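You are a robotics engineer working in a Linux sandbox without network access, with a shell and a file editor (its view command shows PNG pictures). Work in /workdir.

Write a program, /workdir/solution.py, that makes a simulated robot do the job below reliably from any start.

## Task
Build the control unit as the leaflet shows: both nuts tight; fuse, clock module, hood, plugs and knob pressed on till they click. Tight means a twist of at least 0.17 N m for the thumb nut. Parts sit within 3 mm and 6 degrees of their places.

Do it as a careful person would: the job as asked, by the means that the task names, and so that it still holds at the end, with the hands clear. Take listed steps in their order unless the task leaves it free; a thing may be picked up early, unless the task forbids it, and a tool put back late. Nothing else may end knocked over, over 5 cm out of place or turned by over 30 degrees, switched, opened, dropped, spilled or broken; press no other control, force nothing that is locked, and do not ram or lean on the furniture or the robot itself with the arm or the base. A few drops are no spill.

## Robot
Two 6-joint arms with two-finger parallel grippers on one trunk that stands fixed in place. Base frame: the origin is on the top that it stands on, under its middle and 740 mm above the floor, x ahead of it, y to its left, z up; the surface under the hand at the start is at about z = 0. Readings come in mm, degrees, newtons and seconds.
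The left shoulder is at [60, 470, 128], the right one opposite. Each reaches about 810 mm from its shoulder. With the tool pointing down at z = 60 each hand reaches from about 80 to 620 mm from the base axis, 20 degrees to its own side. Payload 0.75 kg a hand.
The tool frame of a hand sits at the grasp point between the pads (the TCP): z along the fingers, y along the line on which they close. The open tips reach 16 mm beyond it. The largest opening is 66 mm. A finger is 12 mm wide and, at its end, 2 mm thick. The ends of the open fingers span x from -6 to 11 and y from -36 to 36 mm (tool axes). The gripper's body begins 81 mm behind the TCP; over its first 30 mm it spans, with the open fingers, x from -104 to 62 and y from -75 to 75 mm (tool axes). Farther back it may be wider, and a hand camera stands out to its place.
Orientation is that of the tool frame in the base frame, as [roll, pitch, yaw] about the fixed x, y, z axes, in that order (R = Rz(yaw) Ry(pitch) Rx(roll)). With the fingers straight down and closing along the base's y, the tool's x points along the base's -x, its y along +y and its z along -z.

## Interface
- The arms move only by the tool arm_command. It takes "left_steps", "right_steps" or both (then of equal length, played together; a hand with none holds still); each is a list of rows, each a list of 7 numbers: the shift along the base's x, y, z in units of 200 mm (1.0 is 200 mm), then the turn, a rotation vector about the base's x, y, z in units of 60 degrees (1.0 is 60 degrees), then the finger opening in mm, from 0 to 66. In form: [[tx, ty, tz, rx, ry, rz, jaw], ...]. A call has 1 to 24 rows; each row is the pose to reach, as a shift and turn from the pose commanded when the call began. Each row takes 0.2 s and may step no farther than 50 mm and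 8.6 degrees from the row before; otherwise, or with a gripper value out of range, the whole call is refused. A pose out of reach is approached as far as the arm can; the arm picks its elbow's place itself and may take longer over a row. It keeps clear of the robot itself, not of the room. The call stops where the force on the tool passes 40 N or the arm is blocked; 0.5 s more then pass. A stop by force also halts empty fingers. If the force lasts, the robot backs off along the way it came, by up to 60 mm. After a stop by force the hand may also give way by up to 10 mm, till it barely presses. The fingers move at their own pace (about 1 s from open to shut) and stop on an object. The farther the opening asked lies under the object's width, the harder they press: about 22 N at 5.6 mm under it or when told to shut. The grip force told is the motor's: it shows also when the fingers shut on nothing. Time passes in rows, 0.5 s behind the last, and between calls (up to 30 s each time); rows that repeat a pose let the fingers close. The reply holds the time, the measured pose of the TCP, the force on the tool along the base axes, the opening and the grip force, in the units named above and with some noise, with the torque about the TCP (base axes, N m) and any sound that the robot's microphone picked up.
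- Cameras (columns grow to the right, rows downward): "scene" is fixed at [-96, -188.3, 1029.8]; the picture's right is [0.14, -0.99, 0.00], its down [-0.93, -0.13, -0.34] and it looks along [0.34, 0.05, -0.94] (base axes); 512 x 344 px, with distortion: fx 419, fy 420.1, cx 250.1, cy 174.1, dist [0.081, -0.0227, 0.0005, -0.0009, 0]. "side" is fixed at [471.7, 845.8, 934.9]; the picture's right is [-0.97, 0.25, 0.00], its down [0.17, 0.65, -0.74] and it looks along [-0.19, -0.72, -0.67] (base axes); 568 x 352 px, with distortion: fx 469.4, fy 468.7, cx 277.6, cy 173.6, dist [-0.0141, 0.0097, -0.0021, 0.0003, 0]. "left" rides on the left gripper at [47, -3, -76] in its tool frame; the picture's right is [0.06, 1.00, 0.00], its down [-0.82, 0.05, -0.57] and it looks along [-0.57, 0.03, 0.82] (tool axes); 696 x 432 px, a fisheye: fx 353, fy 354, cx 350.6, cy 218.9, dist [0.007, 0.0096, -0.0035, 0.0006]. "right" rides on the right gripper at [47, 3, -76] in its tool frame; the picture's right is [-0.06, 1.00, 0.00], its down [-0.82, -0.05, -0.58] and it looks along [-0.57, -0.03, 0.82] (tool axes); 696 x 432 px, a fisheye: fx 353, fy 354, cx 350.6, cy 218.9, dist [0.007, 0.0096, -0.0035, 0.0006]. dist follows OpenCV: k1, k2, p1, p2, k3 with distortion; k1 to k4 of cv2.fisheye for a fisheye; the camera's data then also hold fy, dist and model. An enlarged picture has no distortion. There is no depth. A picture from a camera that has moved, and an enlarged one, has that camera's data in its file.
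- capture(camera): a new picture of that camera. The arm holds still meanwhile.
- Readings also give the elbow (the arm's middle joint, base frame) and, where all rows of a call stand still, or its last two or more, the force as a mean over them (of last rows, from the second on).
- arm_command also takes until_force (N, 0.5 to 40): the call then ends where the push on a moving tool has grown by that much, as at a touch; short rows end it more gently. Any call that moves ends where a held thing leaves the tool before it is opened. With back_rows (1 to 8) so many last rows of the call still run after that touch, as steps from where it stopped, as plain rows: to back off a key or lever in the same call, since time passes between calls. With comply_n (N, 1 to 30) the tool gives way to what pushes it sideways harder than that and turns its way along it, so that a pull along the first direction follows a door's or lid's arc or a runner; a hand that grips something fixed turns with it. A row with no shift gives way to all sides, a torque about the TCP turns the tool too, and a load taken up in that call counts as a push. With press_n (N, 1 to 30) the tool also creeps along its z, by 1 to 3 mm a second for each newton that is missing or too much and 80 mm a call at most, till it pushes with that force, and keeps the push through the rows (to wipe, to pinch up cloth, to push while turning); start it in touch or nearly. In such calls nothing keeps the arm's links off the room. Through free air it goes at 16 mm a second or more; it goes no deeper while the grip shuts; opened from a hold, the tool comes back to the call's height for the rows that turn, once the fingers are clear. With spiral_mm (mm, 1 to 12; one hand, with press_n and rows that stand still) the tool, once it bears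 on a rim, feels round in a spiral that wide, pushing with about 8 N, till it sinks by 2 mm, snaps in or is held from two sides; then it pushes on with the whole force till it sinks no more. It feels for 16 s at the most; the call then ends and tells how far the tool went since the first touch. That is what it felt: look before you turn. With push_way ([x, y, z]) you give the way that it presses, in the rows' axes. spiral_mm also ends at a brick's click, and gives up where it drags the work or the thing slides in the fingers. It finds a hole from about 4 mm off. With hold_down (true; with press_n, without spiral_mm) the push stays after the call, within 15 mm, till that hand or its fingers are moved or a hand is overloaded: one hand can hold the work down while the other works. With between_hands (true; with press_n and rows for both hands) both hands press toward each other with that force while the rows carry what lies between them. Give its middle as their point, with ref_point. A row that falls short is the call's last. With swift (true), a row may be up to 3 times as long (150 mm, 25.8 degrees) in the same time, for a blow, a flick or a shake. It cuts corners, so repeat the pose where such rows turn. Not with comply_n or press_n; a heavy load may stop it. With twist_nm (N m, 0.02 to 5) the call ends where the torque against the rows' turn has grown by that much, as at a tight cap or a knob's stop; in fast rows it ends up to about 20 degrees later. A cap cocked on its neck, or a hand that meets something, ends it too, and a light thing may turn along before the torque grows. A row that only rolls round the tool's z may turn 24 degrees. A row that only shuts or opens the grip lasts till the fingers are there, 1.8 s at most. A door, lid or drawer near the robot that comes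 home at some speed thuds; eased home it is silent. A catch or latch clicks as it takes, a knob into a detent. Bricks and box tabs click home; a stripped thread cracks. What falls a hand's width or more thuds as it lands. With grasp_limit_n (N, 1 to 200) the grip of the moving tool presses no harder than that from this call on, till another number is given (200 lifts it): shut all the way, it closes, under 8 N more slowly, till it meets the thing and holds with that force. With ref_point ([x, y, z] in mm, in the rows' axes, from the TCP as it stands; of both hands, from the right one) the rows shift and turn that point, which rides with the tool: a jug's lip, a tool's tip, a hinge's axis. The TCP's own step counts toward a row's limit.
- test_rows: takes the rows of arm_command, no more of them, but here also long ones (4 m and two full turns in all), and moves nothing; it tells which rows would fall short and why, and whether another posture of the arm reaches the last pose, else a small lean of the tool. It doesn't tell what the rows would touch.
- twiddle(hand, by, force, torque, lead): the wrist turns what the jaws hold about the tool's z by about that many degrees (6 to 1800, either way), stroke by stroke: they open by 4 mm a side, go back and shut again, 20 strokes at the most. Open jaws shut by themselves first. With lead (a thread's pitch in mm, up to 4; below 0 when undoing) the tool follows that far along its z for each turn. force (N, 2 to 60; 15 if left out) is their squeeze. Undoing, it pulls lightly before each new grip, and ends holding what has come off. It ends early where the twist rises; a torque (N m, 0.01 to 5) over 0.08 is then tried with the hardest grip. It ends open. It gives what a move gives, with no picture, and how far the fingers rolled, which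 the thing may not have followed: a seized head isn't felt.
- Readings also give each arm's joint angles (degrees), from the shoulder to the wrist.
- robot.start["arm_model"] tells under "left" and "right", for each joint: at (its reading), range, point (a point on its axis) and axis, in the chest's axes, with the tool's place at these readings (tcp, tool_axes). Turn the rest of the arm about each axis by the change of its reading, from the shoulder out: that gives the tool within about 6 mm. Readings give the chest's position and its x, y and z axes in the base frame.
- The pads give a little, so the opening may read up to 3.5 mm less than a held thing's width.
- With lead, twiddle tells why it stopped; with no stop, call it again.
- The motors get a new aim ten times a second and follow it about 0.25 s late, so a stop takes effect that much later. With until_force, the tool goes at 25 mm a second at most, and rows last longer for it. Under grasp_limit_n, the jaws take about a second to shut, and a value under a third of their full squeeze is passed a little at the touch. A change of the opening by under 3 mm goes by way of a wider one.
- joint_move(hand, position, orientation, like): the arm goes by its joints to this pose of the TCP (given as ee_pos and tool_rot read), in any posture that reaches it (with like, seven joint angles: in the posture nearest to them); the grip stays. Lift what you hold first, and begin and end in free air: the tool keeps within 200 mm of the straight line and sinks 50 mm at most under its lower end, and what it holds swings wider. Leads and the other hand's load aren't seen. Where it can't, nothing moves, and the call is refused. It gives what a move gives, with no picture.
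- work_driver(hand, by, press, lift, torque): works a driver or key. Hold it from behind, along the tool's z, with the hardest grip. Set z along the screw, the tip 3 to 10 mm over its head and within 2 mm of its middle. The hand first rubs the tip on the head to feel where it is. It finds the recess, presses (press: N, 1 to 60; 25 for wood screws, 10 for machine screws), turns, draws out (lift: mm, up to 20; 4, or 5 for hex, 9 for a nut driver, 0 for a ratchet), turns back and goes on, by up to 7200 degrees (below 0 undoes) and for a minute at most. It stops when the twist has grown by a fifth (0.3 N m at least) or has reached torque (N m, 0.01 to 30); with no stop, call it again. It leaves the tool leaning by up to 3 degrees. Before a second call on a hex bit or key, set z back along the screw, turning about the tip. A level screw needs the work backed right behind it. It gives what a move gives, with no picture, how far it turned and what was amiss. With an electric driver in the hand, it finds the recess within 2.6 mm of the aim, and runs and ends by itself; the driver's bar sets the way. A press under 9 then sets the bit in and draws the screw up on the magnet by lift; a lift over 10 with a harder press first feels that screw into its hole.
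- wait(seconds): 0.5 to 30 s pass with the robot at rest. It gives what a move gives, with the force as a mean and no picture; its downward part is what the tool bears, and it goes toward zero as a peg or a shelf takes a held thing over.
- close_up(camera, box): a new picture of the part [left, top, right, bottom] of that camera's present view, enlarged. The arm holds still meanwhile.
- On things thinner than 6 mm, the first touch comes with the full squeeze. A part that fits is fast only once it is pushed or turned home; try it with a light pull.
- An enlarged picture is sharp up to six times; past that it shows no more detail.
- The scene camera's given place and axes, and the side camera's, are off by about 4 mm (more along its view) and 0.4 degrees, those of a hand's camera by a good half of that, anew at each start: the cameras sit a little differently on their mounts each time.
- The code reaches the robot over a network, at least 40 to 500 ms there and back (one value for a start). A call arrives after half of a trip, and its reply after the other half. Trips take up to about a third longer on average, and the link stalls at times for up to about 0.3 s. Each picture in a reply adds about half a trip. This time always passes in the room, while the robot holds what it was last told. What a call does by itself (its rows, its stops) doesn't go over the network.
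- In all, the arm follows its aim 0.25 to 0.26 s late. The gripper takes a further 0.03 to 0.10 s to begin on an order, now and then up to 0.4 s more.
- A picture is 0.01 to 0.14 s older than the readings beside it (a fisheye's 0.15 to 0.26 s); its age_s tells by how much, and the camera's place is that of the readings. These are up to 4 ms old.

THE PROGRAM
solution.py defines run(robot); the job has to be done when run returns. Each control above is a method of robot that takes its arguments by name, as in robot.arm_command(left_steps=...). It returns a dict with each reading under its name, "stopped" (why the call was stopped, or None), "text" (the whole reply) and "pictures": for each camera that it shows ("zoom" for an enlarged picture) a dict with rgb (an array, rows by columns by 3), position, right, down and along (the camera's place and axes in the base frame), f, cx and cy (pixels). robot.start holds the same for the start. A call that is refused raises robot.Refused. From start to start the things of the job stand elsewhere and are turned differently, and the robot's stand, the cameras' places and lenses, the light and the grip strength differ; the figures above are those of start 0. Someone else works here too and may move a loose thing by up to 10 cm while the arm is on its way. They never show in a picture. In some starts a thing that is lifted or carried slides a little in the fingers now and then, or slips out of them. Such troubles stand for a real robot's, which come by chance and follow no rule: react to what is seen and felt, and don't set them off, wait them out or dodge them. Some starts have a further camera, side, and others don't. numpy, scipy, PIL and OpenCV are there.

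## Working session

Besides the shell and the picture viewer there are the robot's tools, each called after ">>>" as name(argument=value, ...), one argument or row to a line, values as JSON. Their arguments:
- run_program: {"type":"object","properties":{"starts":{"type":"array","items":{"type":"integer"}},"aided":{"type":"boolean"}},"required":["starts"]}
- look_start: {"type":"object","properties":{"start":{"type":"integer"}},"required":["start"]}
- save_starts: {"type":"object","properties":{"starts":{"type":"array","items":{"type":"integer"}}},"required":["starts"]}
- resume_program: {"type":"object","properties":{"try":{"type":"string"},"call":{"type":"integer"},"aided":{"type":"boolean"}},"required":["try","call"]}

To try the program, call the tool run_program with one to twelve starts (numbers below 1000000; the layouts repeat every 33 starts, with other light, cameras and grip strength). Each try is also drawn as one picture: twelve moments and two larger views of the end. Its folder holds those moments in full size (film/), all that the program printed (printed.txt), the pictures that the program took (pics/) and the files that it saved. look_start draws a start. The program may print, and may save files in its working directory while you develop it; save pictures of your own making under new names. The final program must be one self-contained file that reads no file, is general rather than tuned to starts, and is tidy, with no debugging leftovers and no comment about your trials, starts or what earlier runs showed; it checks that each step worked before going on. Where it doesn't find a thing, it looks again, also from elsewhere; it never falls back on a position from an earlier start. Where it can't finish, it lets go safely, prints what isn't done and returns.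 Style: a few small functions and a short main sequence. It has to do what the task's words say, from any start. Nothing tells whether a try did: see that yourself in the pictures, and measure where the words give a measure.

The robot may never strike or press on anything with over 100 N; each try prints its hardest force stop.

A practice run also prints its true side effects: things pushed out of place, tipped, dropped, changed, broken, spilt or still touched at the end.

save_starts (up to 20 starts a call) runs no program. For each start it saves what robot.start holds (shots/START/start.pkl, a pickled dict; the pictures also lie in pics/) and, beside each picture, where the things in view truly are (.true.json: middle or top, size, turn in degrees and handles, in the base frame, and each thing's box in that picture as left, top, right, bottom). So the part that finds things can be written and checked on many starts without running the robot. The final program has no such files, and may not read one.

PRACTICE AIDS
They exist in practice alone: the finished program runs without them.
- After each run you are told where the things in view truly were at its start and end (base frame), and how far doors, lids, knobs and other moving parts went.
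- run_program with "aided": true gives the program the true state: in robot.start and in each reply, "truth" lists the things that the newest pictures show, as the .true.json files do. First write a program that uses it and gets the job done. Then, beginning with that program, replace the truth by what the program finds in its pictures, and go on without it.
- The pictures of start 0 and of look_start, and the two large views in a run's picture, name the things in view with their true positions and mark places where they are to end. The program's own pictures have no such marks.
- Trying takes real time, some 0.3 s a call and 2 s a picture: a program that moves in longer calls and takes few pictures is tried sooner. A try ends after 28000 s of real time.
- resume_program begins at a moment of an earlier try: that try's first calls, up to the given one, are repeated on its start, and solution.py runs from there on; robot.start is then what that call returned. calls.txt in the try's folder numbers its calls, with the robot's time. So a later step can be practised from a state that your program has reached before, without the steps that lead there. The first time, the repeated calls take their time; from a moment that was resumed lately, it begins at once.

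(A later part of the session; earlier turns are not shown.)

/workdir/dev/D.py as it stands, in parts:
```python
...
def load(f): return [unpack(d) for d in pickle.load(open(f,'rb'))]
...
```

```bash
cd /workdir; cat src/d_views.py src/e_fitting.py src/e_search.py
```

```text
# ---------------------------------------------------------------- cameras

LENS_SIZE = np.array([696, 432])
FISHEYE_OFFSET = 0.75  # pixels by which a whole picture lies beside the enlarged ones


class View:
    """A hand camera's picture with the pose that it was truly taken from."""

    def __init__(self, picture, pose):
        self.rgb, self.pose, self.blurred = picture['rgb'], pose, {}
        self.focal = np.array([picture['f'], picture.get('fy', picture['f'])])
        self.dist = picture['dist'] if picture.get('model') == 'fisheye' else None
        self.centre = np.array([picture['cx'], picture['cy']]) - (0 if self.dist is None else FISHEYE_OFFSET)

    def _stretch(self, theta):
        return 1 + sum(k * theta ** (2 * i + 2) for i, k in enumerate(self.dist))

    def pixels(self, points):
        p = (np.asarray(points) - self.pose[:3, 3]) @ self.pose[:3, :3]
        if self.dist is None:
            return p[..., :2] / np.maximum(p[..., 2:], 1e-3) * self.focal + self.centre
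        theta = np.minimum(np.arctan2(np.linalg.norm(p[..., :2], axis=-1, keepdims=True), p[..., 2:]), 1.5)
        return unit(p[..., :2]) * theta * self._stretch(theta) * self.focal + self.centre

    def shows(self, points):
        pixels = self.pixels(points)
        return np.all((pixels > 4) & (pixels < np.array(self.rgb.shape[1::-1]) - 5), axis=-1)

    def tones(self, pixels, blur):
        """The colours at a table of pixels, as multiples of the bench's grey."""
        level = int(2 * np.log2(max(blur, 0.7) / 0.7))
        if level not in self.blurred:
            self.blurred[level] = cv2.GaussianBlur(self.rgb, (0, 0), 0.7 * 2 ** (level / 2))
        colours = cv2.remap(self.blurred[level], pixels.astype(np.float32), None, cv2.INTER_LINEAR, borderMode=cv2.BORDER_REPLICATE)
        return colours / np.float32(self.arm.grey)

    def rays(self, pixels):
        """Directions in the camera's own axes."""
        xy = (np.asarray(pixels, float) - self.centre) / self.focal
        if self.dist is None:
            return unit(np.c_[xy, np.ones(len(xy))])
        theta = radius = np.linalg.norm(xy, axis=-1, keepdims=True)
        for _ in range(6):
            theta = radius / self._stretch(theta)
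        return np.c_[unit(xy) * np.sin(theta), np.cos(theta)]


def picture_axes(picture):
    axes = np.eye(4)
    axes[:3, :3] = Rotation.from_matrix(np.c_[picture['right'], picture['down'], picture['along']]).as_matrix()
    return axes


# ---------------------------------------------------------------- fitting a shape to pictures

def likeness(tones, colours):
    """From 0 to 1, how well the tones agree with the colours, given by their numbers."""
    hue, saturation, value = np.moveaxis(cv2.cvtColor(tones, cv2.COLOR_RGB2HSV), -1, 0)
    middle, spread, dull, vivid, dim, bright = np.moveaxis(np.float32(list(COLOURS.values()))[colours], -1, 0)
    margins = [(spread - abs(wrap(hue - middle))) / 8, (saturation - dull) / 0.12, (vivid - saturation) / 0.12,
               (value - dim) / 0.3, (bright - value) / 0.4]
    return np.clip(0.5 + np.min(margins, axis=0), 0, 1)


def seen(shape, spots, pose, view, cover, limit=700):
    """The spots that the view shows of the shape at that pose, and where they are. Cover is (solid, pose) pairs."""
    eye = view.pose[:3, 3]
    spots = shape.in_sight(spots, apply(inverse(pose), eye), limit)
    points = apply(pose, spots.points)
    free = view.shows(points)
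    for solid, place in [view.fingers, *cover]:
        free[free] = ~solid.hides(apply(inverse(place), points[free]), apply(inverse(place), eye))
    return spots[free], points[free]


def outward(shape, spots, pose, eye):
    """For spots on edges, the direction across the edge and across the line of sight, away from their block."""
    local = apply(inverse(pose), eye) - spots.points
    across = unit(np.cross(spots.along, local))
    side = np.sign((across * shape.normals[spots.faces].sum(1)).sum(1) + 1e-9)
    return across * side[:, None] @ pose[:3, :3].T


def edge_offsets(view, spots, points, across, reach):
    """Looks across each edge for steps of colour: their offsets in mm, their strengths, and the width of a step."""
    start = view.pixels(points)
    way = view.pixels(points + 0.1 * across) * 10 - start * 10
    scale = np.median(np.linalg.norm(way, axis=1))
    step = max(reach / 12, 0.6 / scale)
    offsets = step * np.arange(-int(reach / step) - 4, int(reach / step) + 5)
    tones = view.tones(start[:, None] + offsets[:, None] * way[:, None], 0.8 * step * scale)
    shades = np.log(tones + 0.15)
    change = np.linalg.norm(shades[:, 2:] - shades[:, :-2], axis=2)
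    before, peak, after = change[:, 1:-3], change[:, 2:-2], change[:, 3:-1]
    exact = offsets[3:-3] + step * 0.5 * (before - after) / np.minimum(before + after - 2 * peak, -1e-6)
    own = likeness(np.ascontiguousarray(tones[:, :-6]), spots.colours[:, None])
    strength = ((peak > before) & (peak >= after)) * peak ** 2 / (peak ** 2 + 0.12 ** 2) * (0.4 + 0.6 * own)
    return np.clip(exact, -99, 99), strength, step


def fit(shape, pose, views, reach, cover=(), spread=(10, 10, 10, 15, 15, 15), axes=np.eye(4)):
    """Draws the shape's edges onto those in the views, from up to reach mm away.

    The spread tells how far the pose may be off, in the given axes. All views but the last may be a little off too.
    """
    first = pose @ shift(*shape.centre)
    frame = np.kron(np.eye(2), axes[:3, :3])
    trust = np.diag(np.full(6 + 2 * len(views), 0.5 ** -2))
    trust[:6, :6], trust[-2:, -2:] = frame @ np.diag(np.array(spread, float) ** -2) @ frame.T, 1e4 * np.eye(2)
    state = np.zeros(len(trust))
    for span in np.geomspace(reach, 0.8, 2 + int(np.log2(reach))):
        slopes, offsets, strengths, steps = [], [], [], []
        for i, view in enumerate(views):
            spots, points = seen(shape, shape.edges, pose, view, cover)
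            if len(points) < 8:
                continue
            across, slope = outward(shape, spots, pose, view.pose[:3, 3]), np.zeros((len(points), len(state)))
            slope[:, :6] = np.c_[across, np.radians(np.cross(points - apply(pose, shape.centre), across))]
            slope[:, 6 + 2 * i:8 + 2 * i] = across @ view.pose[:3, :2]
            slack = view.pose[:3, :2] @ state[6 + 2 * i:8 + 2 * i]
            offset, strength, step = edge_offsets(view, spots, points + slack, across, span)
            padding = ((0, 0), (0, 30 - offset.shape[1]))
            slopes += [slope]
            offsets += [np.pad(offset, padding)]
            strengths += [np.pad(strength, padding)]
            steps += [np.full(len(points), step)]
        if not slopes:
            break
        state += agreeing_step(*map(np.concatenate, (slopes, offsets, strengths, steps)), span, trust, state)
        pose = nudged(first, state[:6]) @ shift(*-shape.centre)
    return pose


def agreeing_step(slope, offsets, strengths, steps, span, trust, state):
    """The step on which most edges agree, each choosing the nearest strong one of its offsets."""
    move, rows = np.zeros(len(state)), np.arange(len(slope))
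    for width in np.geomspace(0.6 * span, 0.2 * span, 6):
        width = np.maximum(width, steps)
        appeal = strengths * np.exp(-0.5 * ((offsets - (slope @ move)[:, None]) / width[:, None]) ** 2)
        best = appeal.argmax(1)
        weight = appeal[rows, best] / (3 * width) ** 2
        move = np.linalg.solve(slope.T @ (slope * weight[:, None]) + trust,
                               slope.T @ (weight * offsets[rows, best]) - trust @ state)
    return move


def agreement(shape, pose, views, cover=()):
    """From 0 to 1, how well the views bear out the shape's edges and colours at that pose."""
    edges, colours = [np.zeros(5)], [np.zeros(5)]
    for view in views:
        spots, points = seen(shape, shape.edges, pose, view, cover)
        if len(points) >= 8:
            across = outward(shape, spots, pose, view.pose[:3, 3])
            offsets, strengths, step = edge_offsets(view, spots, points, across, 1.5)
            edges.append((strengths * np.exp(-0.5 * (offsets / max(0.5, 1.2 * step)) ** 2)).max(1))
        spots, points = seen(shape, shape.faces, pose, view, cover, 400)
        if len(points) >= 8:
            colours.append(likeness(view.tones(view.pixels(points)[None], 1), spots.colours)[0][spots.colours > 0])
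    return np.concatenate(edges).mean() * np.concatenate(colours).mean()


# ---------------------------------------------------------------- searching for a shape

MAP_STEP = 2
MAP = np.stack(np.meshgrid(np.arange(-20, 680, MAP_STEP), np.arange(-680, 440, MAP_STEP), [0.0], indexing='ij'), -1)[:, :, 0]
ROUND = ('spacer', 'nut', 'knob')


def from_above(views, height):
    """The bench at that height, put together from the steepest views of each place."""
    total, weights = 0, 1e-9
    coarse = MAP[2::5, 2::5] + Z * height
    for view in views:
        (fingers, tool), eye = view.fingers, view.pose[:3, 3]
        hidden = fingers.hides(apply(inverse(tool), coarse.reshape(-1, 3)), apply(inverse(tool), eye)).reshape(coarse.shape[:2])
        free = cv2.erode(np.float32(view.shows(coarse) & ~hidden), None)
        weight = cv2.resize(free * np.float32(unit(eye - coarse)[..., 2].clip(0, 1) ** 10), MAP.shape[1::-1])[..., None]
        total, weights = total + weight * view.tones(view.pixels(MAP + Z * height), 1), weights + weight
    return np.where(weights > 1e-3, total / weights, 1).astype(np.float32)


def patches(kind, tones, allowed):
    """Places and headings where the bench shows a patch of the thing's size and colour, the likeliest first."""
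    shape = SHAPES[kind]
    small = shape.radius < 30
    colour = shape.blocks[0][0]
    likely = 1 - tones.max(2) if colour == 'black' else likeness(tones, list(COLOURS).index('pale' if colour == 'cream' else colour))
    half = np.full(2, 0.3 * shape.size.max()) if small else shape.size[:2] / 2
    reach = int((np.hypot(*half) + 16) / MAP_STEP)
    cells = MAP_STEP * np.stack(np.mgrid[-reach:reach + 1, -reach:reach + 1], -1)
    headings, scores = [0] if small else range(0, 180, 5), []
    for heading in headings:
        outside = np.linalg.norm(cells, axis=2) - half[0] if small else (abs(cells @ turn(Z * heading)[:2, :2]) - half).max(2)
        inner, ring = outside < 0, (outside > 6) & (outside < 12)
        scores.append(cv2.filter2D(likely, -1, np.float32(inner / inner.sum() - 0.7 * ring / ring.sum())))
    score = np.max(scores, axis=0) * allowed
    peaks = np.argwhere((score == cv2.dilate(score, np.ones((7, 7) if small else (25, 25)))) & (score > 0.06))
    return [(MAP[i, j], headings[np.argmax([s[i, j] for s in scores])]) for i, j in sorted(peaks, key=lambda p: -score[tuple(p)])]


def attitudes(kind, heading=0, thorough=False):
    """The ways in which the thing may lie."""
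    if SHAPES[kind].radius > 30:
        leans = itertools.product((-20, -10, 0, 10, 20), (-9, 0, 9)) if 'board' in kind else [(0, 0)]
        return [turn(Z * (heading + back)) @ turn([roll, pitch, 0]) for roll, pitch in leans for back in (0, 180)]
    if kind in ROUND:
        tilts = range(0, 91 if kind == 'spacer' else 181, 18) if thorough or kind != 'spacer' else (0, 90)
        return [turn(Z * way) @ turn(X * tilt) for tilt in tilts
                for way in np.linspace(0, 360, int(18 * np.sin(np.radians(tilt))) + 1, endpoint=False)]
    rests = [(0, 0, 0), (90, 0, 0), (0, 90, 0), (180, 0, 0)]
    if thorough:
        rests += [turn_ for tilt in (30, 60, 120) for turn_ in [(tilt, 0, 0), (0, tilt, 0)]] + [rotvec(turn(Y * lean) @ turn(X * 90)) for lean in (-35, 35)]
    return [turn(Z * way) @ turn(np.array(rest, float)) for rest in rests for way in range(0, 180 if rest[0] in (0, 180) and not rest[1] else 360, 15)]


class Cutout:
    """A square of a view around a place, with maps of its edges in six directions and of the shape's colours."""
    HALF = 52

    def __init__(self, view, place, scale, colours):
        self.view, self.place, self.scale, self.eye = view, place, scale, view.pose[:3, 3]
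        self.along = unit(place - self.eye)
        right = unit(np.cross(view.pose[:3, 1], self.along))
        self.axes = np.array([right, np.cross(self.along, right)])
        pixels = view.pixels(place + scale * np.stack(np.mgrid[-self.HALF:self.HALF, -self.HALF:self.HALF], -1) @ self.axes)
        tones = view.tones(pixels, 0.5 * np.linalg.norm(pixels[self.HALF, self.HALF] - pixels[self.HALF, self.HALF + 1]))
        slopes = np.gradient(np.log(tones + 0.15), axis=(0, 1))
        edges = [np.linalg.norm(np.cos(a) * slopes[0] + np.sin(a) * slopes[1], axis=2) for a in np.arange(6) * np.pi / 6]
        edges = [e ** 4 / (np.max(edges, axis=0) ** 2 + 1e-6) / (np.max(edges, axis=0) ** 2 + 0.08 ** 2) for e in edges]
        self.edges = np.array([cv2.blur(cv2.dilate(np.float32(e), None), (2, 2)) for e in edges])
        self.colours = np.array([cv2.blur(likeness(tones, c), (3, 3)) if c in colours else tones[..., 0] for c in range(len(COLOURS))])

    def read(self, maps, layers, points, shifts):
        """For each shift of the points, the sum of what the maps hold under them."""
        rays = points - self.eye
        cells = (rays * ((self.place - self.eye) @ self.along / (rays @ self.along))[:, None]) @ self.axes.T / self.scale + self.HALF
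        strides = [2 * self.HALF, 1]
        index = (np.rint(cells) @ strides + layers * maps[0].size).astype(int)
        return maps.take(index + (np.rint(shifts @ self.axes.T / self.scale) @ strides).astype(int)[:, None], mode='clip').sum(1)


def search(kind, views, place, turns, heights, cover=(), keep=5):
    """Tries the thing at the turns and heights around a place; gives the best agreement and its pose."""
    shape = SHAPES[kind]
    scale = max(0.65, shape.radius / 36)
    steps = 2.5 * scale * np.arange(-3, 4)
    shifts = np.array(list(itertools.product(steps, steps, heights)))
    cutouts = [Cutout(view, place + Z * (shape.size[2] / 2 + np.mean(heights)), scale, set(shape.faces.colours)) for view in views]
    tried = []
    for turned in turns:
        pose = shift(*place) @ turned @ shift(*-shape.centre)
        pose = raised(pose, place[2] - apply(pose, shape.corners)[:, 2].min())
        sums, counts = np.zeros((2, len(shifts))), np.full((2, 1), 5)
        for cutout in cutouts:
            eye = apply(inverse(pose), cutout.eye)
            edges, faces = shape.in_sight(shape.edges, eye, 90), shape.in_sight(shape.faces, eye, 70)
            faces = faces[faces.colours > 0]
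            way = edges.along @ pose[:3, :3].T @ cutout.axes.T
            layers = np.rint(np.arctan2(way[:, 0], -way[:, 1]) * 6 / np.pi) % 6
            sums += [cutout.read(cutout.edges, layers, apply(pose, edges.points), shifts),
                     cutout.read(cutout.colours, faces.colours, apply(pose, faces.points), shifts)]
            counts += [[len(edges.points)], [len(faces.points)]]
        score = (sums / counts).prod(0)
        tried.append((score.max(), shift(*shifts[score.argmax()]) @ pose))
    poses = [fit(shape, pose, views, 4 * scale, cover) for _, pose in sorted(tried, key=lambda t: -t[0])[:keep]]
    return max(((agreement(shape, pose, views, cover), pose) for pose in poses), key=lambda found: found[0])


def best_views(views, place, count=5):
    """Near and steep views that show the place, from differing sides."""
    def worth(view):
        sight = unit(view.pose[:3, 3] - place)
        novelty = min([angle(sight, other.pose[:3, 3] - place) for other in chosen] + [25])
        return novelty * sight[2] / np.linalg.norm(view.pose[:3, 3] - place)

    around = place + 12 * np.array([X, Y, -X, -Y])
    chosen, views = [], [view for view in views if view.shows(around).all() and not view.fingers[0].hides(
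        apply(inverse(view.fingers[1]), around), apply(inverse(view.fingers[1]), view.pose[:3, 3])).any()]
    while views and len(chosen) < count:
        chosen.insert(0, max(views, key=worth))
        views.remove(chosen[0])
    return chosen
```

```bash
cd /workdir; cat src/f_arms.py src/g_calibration.py src/h_survey.py; cat dev/S.py dev/D.py
```

```text
# ---------------------------------------------------------------- arms

class Trouble(Exception):
    """A step did not work."""


class Arm:
    """One arm with its camera. Poses going in and out are true ones, not readings."""

    def __init__(self, robot, side):
        self.robot, self.side, self.reply = robot, side, robot.start
        self.shoulder = np.array(robot.start['arm_model'][side]['point'][1]) + [0, 0, robot.start['chest position'][2]]
        self.lens = robot.start['pictures'][side]
        self.mount = shift(47, 2.8 if side == 'right' else -2.8, -75.8)
        self.mount[:3, :3] = (inverse(self.reading) @ picture_axes(self.lens))[:3, :3]
        self.errors = np.zeros(15)
        self.jaw = min(self.read('opening'), 66)
        self.aim = self.reading

    def read(self, name):
        return self.reply[f'{self.side}_{name}']

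    @property
    def reading(self):
        pose = shift(*self.read('ee_pos'))
        pose[:3, :3] = Rotation.from_euler('xyz', self.read('tool_rot'), degrees=True).as_matrix()
        return pose

    @property
    def pose(self):
        return self.truly(self.reading, self.errors)

    def truly(self, reading, errors):
        return forward(self.shoulder + errors[12:], joints(self.shoulder, reading) + errors[:6])

    def angles(self, pose):
        """What the joints read at a true pose."""
        return joints(self.shoulder + self.errors[12:], pose) - self.errors[:6]

    def camera(self, reading, errors):
        return self.truly(reading, errors) @ shift(*errors[6:9]) @ self.mount @ turn(errors[9:12])

    def call(self, control, **options):
        self.reply = getattr(self.robot, control)(**options)
        return self.reply

    def play(self, steps, jaw=None, **options):
        """Sends rows of shift and turn, counted from the present aim."""
        self.jaw = self.jaw if jaw is None else float(np.clip(jaw, 0, 66))
        rows = [[*map(float, np.r_[step[:3] / 200, step[3:] / 60]), self.jaw] for step in np.array(steps, float)]
        self.call('arm_command', **{f'{self.side}_steps': rows}, **options)
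        self.aim = self.reading if self.reply['stopped'] else nudged(self.aim, np.array(steps[-1], float))
        return self.reply

    def follow(self, route, jaw=None):
        """Runs along route(0..1), given in readings, with a soft start and stop."""
        poses = [route(t) for t in np.linspace(0, 1, 13)]
        hops = np.array([gap(a, b) for a, b in zip(poses, poses[1:])])
        rows = 12 * max(np.linalg.norm(hops[:, :3], axis=1).max() / 46, np.linalg.norm(hops[:, 3:], axis=1).max() / 8)
        pace = np.cumsum([0.5] + [1] * int(rows) + [0.4, 0.1])
        poses = [route(t) for t in pace / pace[-1]]
        for first in range(0, len(poses), 20):
            if self.play([gap(self.aim, pose) for pose in poses[first:first + 20]], jaw)['stopped']:
                raise Trouble(f'the {self.side} arm was stopped: {self.reply["stopped"]}')

    def swing(self, pose, jaw=None):
        """Goes by the joints."""
        start, end = joints(self.shoulder, self.aim), self.angles(pose)
        self.follow(lambda t: forward(self.shoulder, start + t * (end - start)), jaw)

    def slide(self, pose, jaw=None):
        """Goes in a straight line."""
        start = self.aim
        step = gap(start, forward(self.shoulder, self.angles(pose)))
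        self.follow(lambda t: nudged(start, t * step), jaw)

    def view(self, picture):
        reading = picture_axes(picture) @ inverse(self.mount)
        reading[:3, 3] = self.reading[:3, 3]
        view = View(picture, self.camera(reading, self.errors))
        view.arm, view.reading, view.jaw = self, reading, self.read('opening')
        return view

    def snapshot(self):
        return self.view(self.robot.capture(camera=self.side)['pictures'][self.side])

    def close_up(self, points, margin=1.2):
        """An enlarged picture that takes in the points."""
        pixels = View(self.lens, self.camera(self.reading, self.errors)).pixels(points)
        middle = (pixels.min(0) + pixels.max(0)) / 2
        half = np.clip(margin * np.ptp(pixels, axis=0).max() / 2, 60, 260)
        low = np.clip(middle - half, 0, LENS_SIZE - 40)
        box = np.r_[low, np.clip(middle + half, low + 40, LENS_SIZE)]
        return self.view(self.robot.close_up(camera=self.side, box=[int(v) for v in box])['pictures']['zoom'])


def tool_pose(place, heading, pitch=0, roll=0):
    """The tool pointing down, with the camera looking toward the heading; pitch makes it look steeper."""
    return shift(*place) @ turn(Z * heading) @ turn(X * roll) @ turn(Y * pitch) @ DOWN


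def reach_margin(arm, pose):
    """How many degrees the joints keep from their ends, and from a stretched elbow, at the pose."""
    q = arm.angles(pose)
    return min(np.min(q - JOINT_RANGE[:, 0]), np.min(JOINT_RANGE[:, 1] - q), q[2] - 24, q[4] - 15)


# ---------------------------------------------------------------- calibration

# Joint offsets, the camera's shift and turn on its mount, the shoulder's shift.
ERROR_SPREAD = np.array([0.7, 0.4, 0.4, 3, 3, 3, 2.5, 2.5, 2.5, 0.25, 0.25, 0.25, 2, 2, 1.5])


def features(view, mask):
    grey = cv2.cvtColor(view.rgb, cv2.COLOR_RGB2GRAY)
    keys, marks = cv2.SIFT_create(contrastThreshold=0.02, enable_precise_upscale=True).detectAndCompute(grey, mask)
    small = [i for i, key in enumerate(keys) if key.size < 12]
    return view.rays([keys[i].pt for i in small]), unit(np.sqrt(marks[small]))


def matches(first, second):
    likeness = first[1] @ second[1].T
    best, top = likeness.argmax(1), np.partition(likeness, -2, axis=1)[:, -2:]
    sure = (1 - top[:, 1] < 0.5 * (1 - top[:, 0])) & (likeness.argmax(0)[best] == np.arange(len(best)))
    return first[0][sure], second[0][best[sure]]


def clear_mask(views):
    """The pixels that the black fingers leave free."""
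    brightest = np.max([view.rgb.max(2) for view in views], axis=0)
    free = cv2.GaussianBlur(brightest, (0, 0), 1.5) > 0.5 * np.median(brightest[:120])
    return cv2.erode(free.astype(np.uint8), np.ones((7, 7)))


def calibrate(arms, views):
    """Finds the joints' offsets and the cameras' mounts at which the rays to the same features meet."""
    masks = {arm: clear_mask([view for view in views if view.arm is arm]) for arm in arms}
    found = [features(view, masks[view.arm]) for view in views]
    pairs = [(i, j, *matches(found[i], found[j])) for i, j in itertools.combinations(range(len(views)), 2)]
    pairs = [pair for pair in pairs if len(pair[2]) >= 8]

    def cameras(errors):
        return [view.arm.camera(view.reading, errors.reshape(len(arms), -1)[arms.index(view.arm)]) for view in views]

    def misses(errors):
        poses = cameras(errors)
        a = np.vstack([rays @ poses[i][:3, :3].T for i, _, rays, _ in pairs])
        b = np.vstack([rays @ poses[j][:3, :3].T for _, j, _, rays in pairs])
        t = np.repeat([poses[i][:3, 3] - poses[j][:3, 3] for i, j, _, _ in pairs], [len(p[2]) for p in pairs], axis=0)
        across = np.cross(a, t)
        return 353 * (across * b).sum(1) / np.sqrt((across ** 2).sum(1) + (np.cross(b, t) ** 2).sum(1))

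    spread = np.tile(ERROR_SPREAD, len(arms))
    errors = np.zeros(len(spread))
    for round_ in range(16):
        scale, miss = max(0.3, 25 * 0.67 ** round_), misses(errors)
        if round_ % 3 == 0:
            slope = np.array([(misses(errors + 1e-3 * d) - miss) / 1e-3 for d in np.eye(len(errors))]).T
        weight = 1 / (1 + (miss / scale) ** 2) ** 2 / (2 * scale) ** 2
        errors -= np.linalg.solve(slope.T @ (slope * weight[:, None]) + np.diag(spread ** -2.0),
                                  slope.T @ (weight * miss) + errors / spread ** 2)
    if np.mean(abs(miss) < 1) < 0.3:
        raise Trouble('the pictures do not agree on where the arms are')
    for arm, own in zip(arms, errors.reshape(len(arms), -1)):
        arm.errors = own
    for view, pose in zip(views, cameras(errors)):
        view.pose, view.mask = pose, masks[view.arm]
    print('calibration', errors.round(2).reshape(len(arms), -1), (abs(miss) < 0.6).sum(), len(miss))  #DBG


# ---------------------------------------------------------------- survey

PARKED = {'left': (300, 380, 230, -20, 0, 0), 'right': (300, -380, 230, 20, 0, 0)}
SURVEY = {
    'left': [(310, 220, 240, 80, 35, -20), (320, 110, 260, 50, 35, -10), (220, 60, 250, 0, 30, -20), (340, 110, 240, -50, 5, 10),
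             (310, 180, 260, -90, 25, 10), (380, 50, 260, 170, 35, 0), (280, 20, 250, 165, 25, 10), (250, 200, 210, -150, 25, 0),
             (380, 280, 220, -60, 10, 0)],
    'right': [(320, -330, 250, 60, 20, 0), (350, -370, 250, 150, 35, 0), (240, -270, 260, -170, 35, 0), (290, -50, 260, -170, 35, -10),
              (300, -50, 230, -40, 30, -10), (240, -300, 240, 20, 30, 10), (180, -280, 260, 10, 20, -15), (300, -460, 260, -140, 35, 10),
              (400, -380, 240, -120, 30, 10)],
}


def park(arm):
    arm.swing(tool_pose(PARKED[arm.side][:3], *PARKED[arm.side][3:]))


def survey(arms):
    """Pictures of the whole bench from both hands."""
    views = []
    for arm in arms:
        park(arm)
    for arm in arms:
        for station in SURVEY[arm.side]:
            arm.swing(tool_pose(station[:3], *station[3:]), jaw=66)
            arm.call('wait', seconds=0.5)
            views.append(arm.snapshot())
        park(arm)
    return views
"""loads all source pieces into one namespace"""
import glob,os
os.environ.setdefault('OPENBLAS_NUM_THREADS','1')
for _f in sorted(glob.glob('/workdir/src/[a-z]_*.py')):
    exec(compile(open(_f).read(),_f,'exec'),globals())
np.set_printoptions(precision=2,suppress=True,linewidth=200)
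cv2.setNumThreads(1)
"""dev helpers"""
import pickle,json,glob,time
from S import *
def pack(v,**kw):
    d={k:x for k,x in v.__dict__.items() if k in('pose','focal','centre','dist','reading','jaw','mask')}
    d['png']=cv2.imencode('.png',v.rgb)[1]; d['side']=v.arm.side if hasattr(v,'arm') else None; d.update(kw); return d
def unpack(d):
    v=View.__new__(View); v.__dict__.update(d); v.rgb=cv2.imdecode(d['png'],1); v.blurred={}; return v
def load(f): return [unpack(d) for d in pickle.load(open(f,'rb'))]
def dump(vs,f): pickle.dump(vs,open(f,'wb'))
def truth_of(start):
    th={}
    for f in sorted(glob.glob(f'/workdir/shots/{start%33}/pics/*.true.json')):
        for t in json.load(open(f))['things']: th[(t['name'],tuple(t['centre']))]=t
    return list(th.values())
import os
def start_no(): return int(os.getcwd().split('start')[-1].split('_')[0])
def quick_arms(robot):
    arms=[Arm(robot,s) for s in ('left','right')]
    for a,e in zip(arms,pickle.load(open(f'/workdir/data/errors{start_no()}.pkl','rb'))): a.errors=e
    return arms

class FakeArm: pass
def dress(vs,survey):
    """gives loaded views their arm's grey and fingers"""
    G=np.stack(np.meshgrid(np.arange(450,50,-8.),np.arange(300,-500,-8.),[0],indexing='ij'),-1).reshape(-1,3)
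    arms={}
    for side in ('left','right'):
        a=arms[side]=FakeArm(); a.side=side; px=[]
        for v in survey:
            if v.side!=side: continue
            uv=v.pixels(G[v.shows(G)&(unit(v.pose[:3,3]-G)[...,2]>0.62)]).astype(int); uv=uv[v.mask[uv[:,1],uv[:,0]]>0]; px.append(v.rgb[uv[:,1],uv[:,0]])
        a.grey=np.median(np.vstack(px),axis=0)
    for v in vs:
        v.arm=arms[v.side]; s=1 if v.side=='right' else -1
        M=shift(47,2.8*s,-75.8); M[:3,:3]=Rotation.from_matrix(np.array([[-.06*s,1,0],[-.82,-.05*s,-.575],[-.57,-.035*s,.82]]).T).as_matrix()
        v.fingers=(Solid(hand(v.jaw+5,v.jaw-5).blocks[4:]),v.pose@inverse(M))
    return vs
def kind_of(t):
    n=t['name']
    if 'plug' in n: return 'green plug' if t['size'][0]>22 else 'orange plug'
    return {'control unit base':'base','control unit hood':'hood','thumb nut':'nut','control knob':'knob','blade fuse':'fuse'}.get(n,n)
def overlay(v,items,gain=1.0):
    im=(np.clip(v.rgb/v.arm.grey*0.5*gain,0,1)**0.75*255).astype(np.uint8)[...,::-1].copy()
    for shape,pose in items:
        sp,P=seen(shape,shape.edges,pose,v,(),5000)
        for p in v.pixels(P): cv2.circle(im,(int(p[0]*16),int(p[1]*16)),16,(255,0,255),-1,cv2.LINE_AA,4)
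    return im
```

View /workdir/start0/pics/000_scene.png

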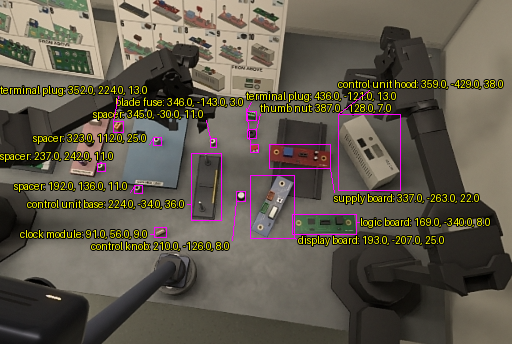

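```bash
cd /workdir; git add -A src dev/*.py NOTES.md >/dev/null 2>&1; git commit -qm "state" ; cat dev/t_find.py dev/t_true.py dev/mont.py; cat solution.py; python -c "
import json
for t in json.load(open('shots/0/pics/000_scene.true.json'))['things']: print(t)
"; ls pics | head -80
```

```text
import sys; sys.path[:0]=['/workdir/dev']
from D import *
from mont import mont
def footprint(shape,pose,margin):
    m=np.zeros(MAP.shape[:2],np.uint8); P=(apply(pose,shape.corners)[:,:2]-MAP[0,0,:2])/MAP_STEP
    cv2.fillConvexPoly(m,cv2.convexHull(np.int32(P[:,::-1])),1); return m>0
res={}
for s in map(int,sys.argv[2:]):
    sv=load(f'/workdir/data/survey{s}.pkl'); dress(sv,sv); t0=time.time(); tr=truth_of(s)
    maps={14:from_above(sv,14),77:from_above(sv,70)}; allowed=np.ones(MAP.shape[:2],bool); allowed&=~((MAP[...,0]>525)&(MAP[...,1]<100)&(MAP[...,1]>-320)); found=[]; txt=[]
    for kind in sys.argv[1].split(','):
        sh=SHAPES[kind]; n={'spacer':4,'nut':2}.get(kind,1); out=[]
        for place,hd in patches(kind,maps[77 if kind=='hood' else 14],allowed)[:n+(2 if sh.radius<30 else 1)]:
            vs=best_views(sv,place+Z*15,5)
            if len(vs)<2: continue
            q,T=search(kind,vs,place,attitudes(kind,hd),np.arange(0,17,3.) if sh.radius<30 or 'board' in kind else [0.],keep=3)
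            c=apply(T,sh.centre); m=[t for t in tr if kind_of(t)==kind]
            if m:
                t=min(m,key=lambda t:np.linalg.norm(c-t['centre'])); d=np.linalg.norm(c-t['centre']); tilt=angle(T[:3,2],Z)
                if kind=='spacer': tilt=min(tilt,180-tilt)
                dy=wrap(np.degrees(np.arctan2(T[1,0],T[0,0]))-t['yaw']) if sh.radius>30 else 0
                out.append((q,T,('%.2f'%q if abs(tilt-t['tilt'])<10 and abs(dy)<5 else 'WRONG%.2f(t%d/%d,y%d)'%(q,tilt,t['tilt'],dy)) if d<11 else 'x%.2f'%q))
            else: out.append((q,T,'%.2f'%q+str(c.round().astype(int))))
        txt.append(kind+' '+' '.join(o[2] for o in out))
        for q,T,_ in sorted(out,key=lambda o:-o[0])[:n]:
            found.append((kind,T))
            if kind not in('tray','foam','rack'): allowed&=~footprint(sh,T,0)
    print(s,'%.0fs'%(time.time()-t0),' | '.join(txt),flush=True); dump(found,f'/workdir/data/found{s}.pkl')
import sys; sys.path[:0]=['/workdir/dev']
from D import *
ALL=(0,1,2,3,4,5,6,7,9,10,11,14,16,17)
def true_poses(s,sv):
    tr=truth_of(s); A=[];B=[]
    for t in tr:
        kind=kind_of(t); sh=SHAPES[kind]; c=np.array(t['centre'])
        if t['tilt']>9 or sh.radius<30 or kind=='base': continue
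        vs=best_views(sv,c); T=fit(sh,fit(sh,shift(*c)@turn(Z*t['yaw'])@shift(*-sh.centre),vs,12),vs,4)
        A.append(np.r_[apply(T,sh.centre)-c]); B.append(wrap(np.degrees(np.arctan2(T[1,0],T[0,0]))-t['yaw']))
    off=np.median(A,0); out=[]
    for t in tr:
        kind=kind_of(t); sh=SHAPES[kind]; c=np.array(t['centre'])+off; vs=best_views(sv,c); best=[]
        for az in ([0] if t['tilt']<3 or t['tilt']>175 else range(0,360,30)):
          for yaw in ([t['yaw']] if t['tilt']<60 or kind in ROUND else [t['yaw'],t['yaw']+90]):
            T=shift(*c)@turn(Z*yaw)@turn(t['tilt']*np.array([np.cos(np.radians(az)),np.sin(np.radians(az)),0]))@shift(*-sh.centre)
            if t['tilt']>60 and kind not in ROUND and az%90: continue
            T=fit(sh,fit(sh,T,vs,6,spread=(4,4,2,1,1,2)),vs,2,spread=(2,2,2,4,4,4)); best.append((agreement(sh,T,vs),T))
        out.append((kind,*max(best,key=lambda b:b[0]),t))
    return out
if __name__=='__main__':
    for s in map(int,sys.argv[1:]):
        sv=load(f'/workdir/data/survey{s}.pkl'); dress(sv,sv); o=true_poses(s,sv); dump(o,f'/workdir/data/true{s}.pkl'); print(s,' '.join('%s%.2f'%(k[:2],q) for k,q,_,_ in o),flush=True)
import sys,cv2,numpy as np
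def mont(ims,cols,out='/workdir/pics/m1.png',w=None,labels=None):
    ims=[cv2.imread(i) if isinstance(i,str) else i for i in ims]
    if w: ims=[cv2.resize(i,(w,int(round(w*i.shape[0]/i.shape[1]))),interpolation=cv2.INTER_AREA if i.shape[1]>w else cv2.INTER_CUBIC) for i in ims]
    H=max(i.shape[0] for i in ims);W=max(i.shape[1] for i in ims)
    ims=[np.pad(i,((0,H-i.shape[0]),(0,W-i.shape[1]),(0,0))) for i in ims]
    if labels:
        for i,l in zip(ims,labels): cv2.putText(i,str(l),(4,16),0,0.5,(0,0,0),3); cv2.putText(i,str(l),(4,16),0,0.5,(0,255,255),1)
    while len(ims)%cols: ims.append(np.zeros_like(ims[0]))
    cv2.imwrite(out,np.vstack([np.hstack(ims[i:i+cols]) for i in range(0,len(ims),cols)]))
if __name__=='__main__':
    cols=int(sys.argv[1]); w=int(sys.argv[2]); fs=sys.argv[3:]
    mont(fs,cols,w=w,labels=[f.split('/')[-1][:-4] for f in fs])
import sys,os; sys.path.insert(0,'/workdir/dev')
from D import *
def run(robot):
    L,R=arms=quick_arms(robot)
    park(L)
    for A,place,hd in ((R,(330,-130,230),10),(L,(330,30,230),-10)):
        A.swing(tool_pose(place,hd,-35)); A.call('wait',seconds=1)
        f=robot.capture(camera=A.side)['pictures'][A.side]; F=View(f,picture_axes(f)); out=[]
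        for b in ([290,20,410,140],[290,150,410,270],[230,20,470,260],[180,0,520,340]):
            p=robot.close_up(camera=A.side,box=b)['pictures']['zoom']
            V=View(p,picture_axes(p)); h,w=p['rgb'].shape[:2]
            u,v=np.meshgrid(np.arange(w),np.arange(h)); d=V.rays(np.c_[u.ravel(),v.ravel()])@V.pose[:3,:3].T
            W=cv2.remap(F.rgb,F.pixels(d*100).reshape(h,w,2).astype(np.float32),None,cv2.INTER_CUBIC)
            a=cv2.cvtColor(W,cv2.COLOR_RGB2GRAY).astype(np.float32); b=cv2.GaussianBlur(cv2.cvtColor(p['rgb'],cv2.COLOR_RGB2GRAY).astype(np.float32),(0,0),p['f']/353*0.6)
            m=np.zeros((h,w),np.uint8); m[30:-130,30:-30]=1
            cc,M=cv2.findTransformECC(a,b,np.eye(2,3,dtype=np.float32),cv2.MOTION_AFFINE,(3,100,1e-6),m,1)
            c=np.array([w/2,h/2-50,1]); out+=[int(p['f']),(M@c-c[:2])/p['f']*1000]
        print(A.side,f['f'],f['cx'],f['cy'],*out); park(A)
{'name': 'control unit base', 'centre': [224.0, -34.0, 36.0], 'size': [170.0, 58.0, 72.0], 'yaw': 3.0, 'tilt': 0, 'foot_top_z': [0.0, 72.0], 'box': [191, 153, 221, 220]}
{'name': 'supply board', 'centre': [337.0, -263.0, 22.0], 'size': [156.0, 46.0, 18.0], 'yaw': -90.0, 'tilt': 0, 'foot_top_z': [13.0, 31.0], 'box': [269, 144, 330, 168]}
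{'name': 'logic board', 'centre': [169.0, -340.0, 8.0], 'size': [156.0, 46.0, 17.0], 'yaw': -81.0, 'tilt': 0, 'foot_top_z': [0.0, 17.0], 'box': [292, 214, 356, 234]}
{'name': 'display board', 'centre': [193.0, -207.0, 25.0], 'size': [156.0, 46.0, 32.0], 'yaw': -19.0, 'tilt': 7, 'foot_top_z': [0.0, 50.0], 'box': [250, 175, 294, 238]}
{'name': 'spacer', 'centre': [237.0, 242.0, 11.0], 'size': [14.0, 14.0, 22.0], 'yaw': 113.0, 'tilt': 0, 'foot_top_z': [0.0, 22.0], 'box': [97, 163, 105, 171]}
{'name': 'spacer', 'centre': [323.0, 112.0, 25.0], 'size': [14.0, 14.0, 22.0], 'yaw': 119.0, 'tilt': 0, 'foot_top_z': [14.0, 36.0], 'box': [153, 137, 161, 145]}
{'name': 'spacer', 'centre': [345.0, -30.0, 11.0], 'size': [14.0, 14.0, 22.0], 'yaw': 7.0, 'tilt': 0, 'foot_top_z': [0.0, 22.0], 'box': [210, 138, 216, 147]}
{'name': 'spacer', 'centre': [192.0, 136.0, 11.0], 'size': [14.0, 14.0, 22.0], 'yaw': 160.0, 'tilt': 0, 'foot_top_z': [0.0, 22.0], 'box': [134, 185, 142, 193]}
{'name': 'thumb nut', 'centre': [429.0, 74.0, 21.0], 'size': [24.0, 24.0, 13.0], 'yaw': 60.0, 'tilt': 0, 'foot_top_z': [14.0, 27.0]}
{'name': 'thumb nut', 'centre': [387.0, -128.0, 7.0], 'size': [24.0, 24.0, 13.0], 'yaw': 1.0, 'tilt': 0, 'foot_top_z': [0.0, 13.0], 'box': [247, 129, 256, 138]}
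{'name': 'blade fuse', 'centre': [346.0, -143.0, 3.0], 'size': [19.0, 5.0, 19.0], 'yaw': 115.0, 'tilt': 90, 'foot_top_z': [0.0, 5.0], 'box': [250, 144, 258, 152]}
{'name': 'clock module', 'centre': [91.0, 56.0, 9.0], 'size': [24.0, 14.0, 18.0], 'yaw': -56.0, 'tilt': 0, 'foot_top_z': [0.0, 19.0], 'box': [154, 227, 166, 237]}
{'name': 'terminal plug', 'centre': [436.0, -121.0, 13.0], 'size': [24.0, 13.0, 26.0], 'yaw': -95.0, 'tilt': 0, 'foot_top_z': [0.0, 26.0], 'box': [246, 111, 256, 120]}
{'name': 'terminal plug', 'centre': [352.0, 224.0, 13.0], 'size': [19.0, 13.0, 26.0], 'yaw': 160.0, 'tilt': 0, 'foot_top_z': [0.0, 26.0], 'box': [113, 121, 123, 132]}
{'name': 'control knob', 'centre': [210.0, -126.0, 8.0], 'size': [22.0, 22.0, 16.0], 'yaw': -96.0, 'tilt': 0, 'foot_top_z': [0.0, 16.0], 'box': [236, 191, 245, 201]}
{'name': 'control unit hood', 'centre': [359.0, -429.0, 38.0], 'size': [170.0, 58.0, 77.0], 'yaw': 33.0, 'tilt': 0, 'foot_top_z': [0.0, 77.0], 'box': [338, 114, 400, 190]}
m1.png
m2.pngbash: git: command not found
```

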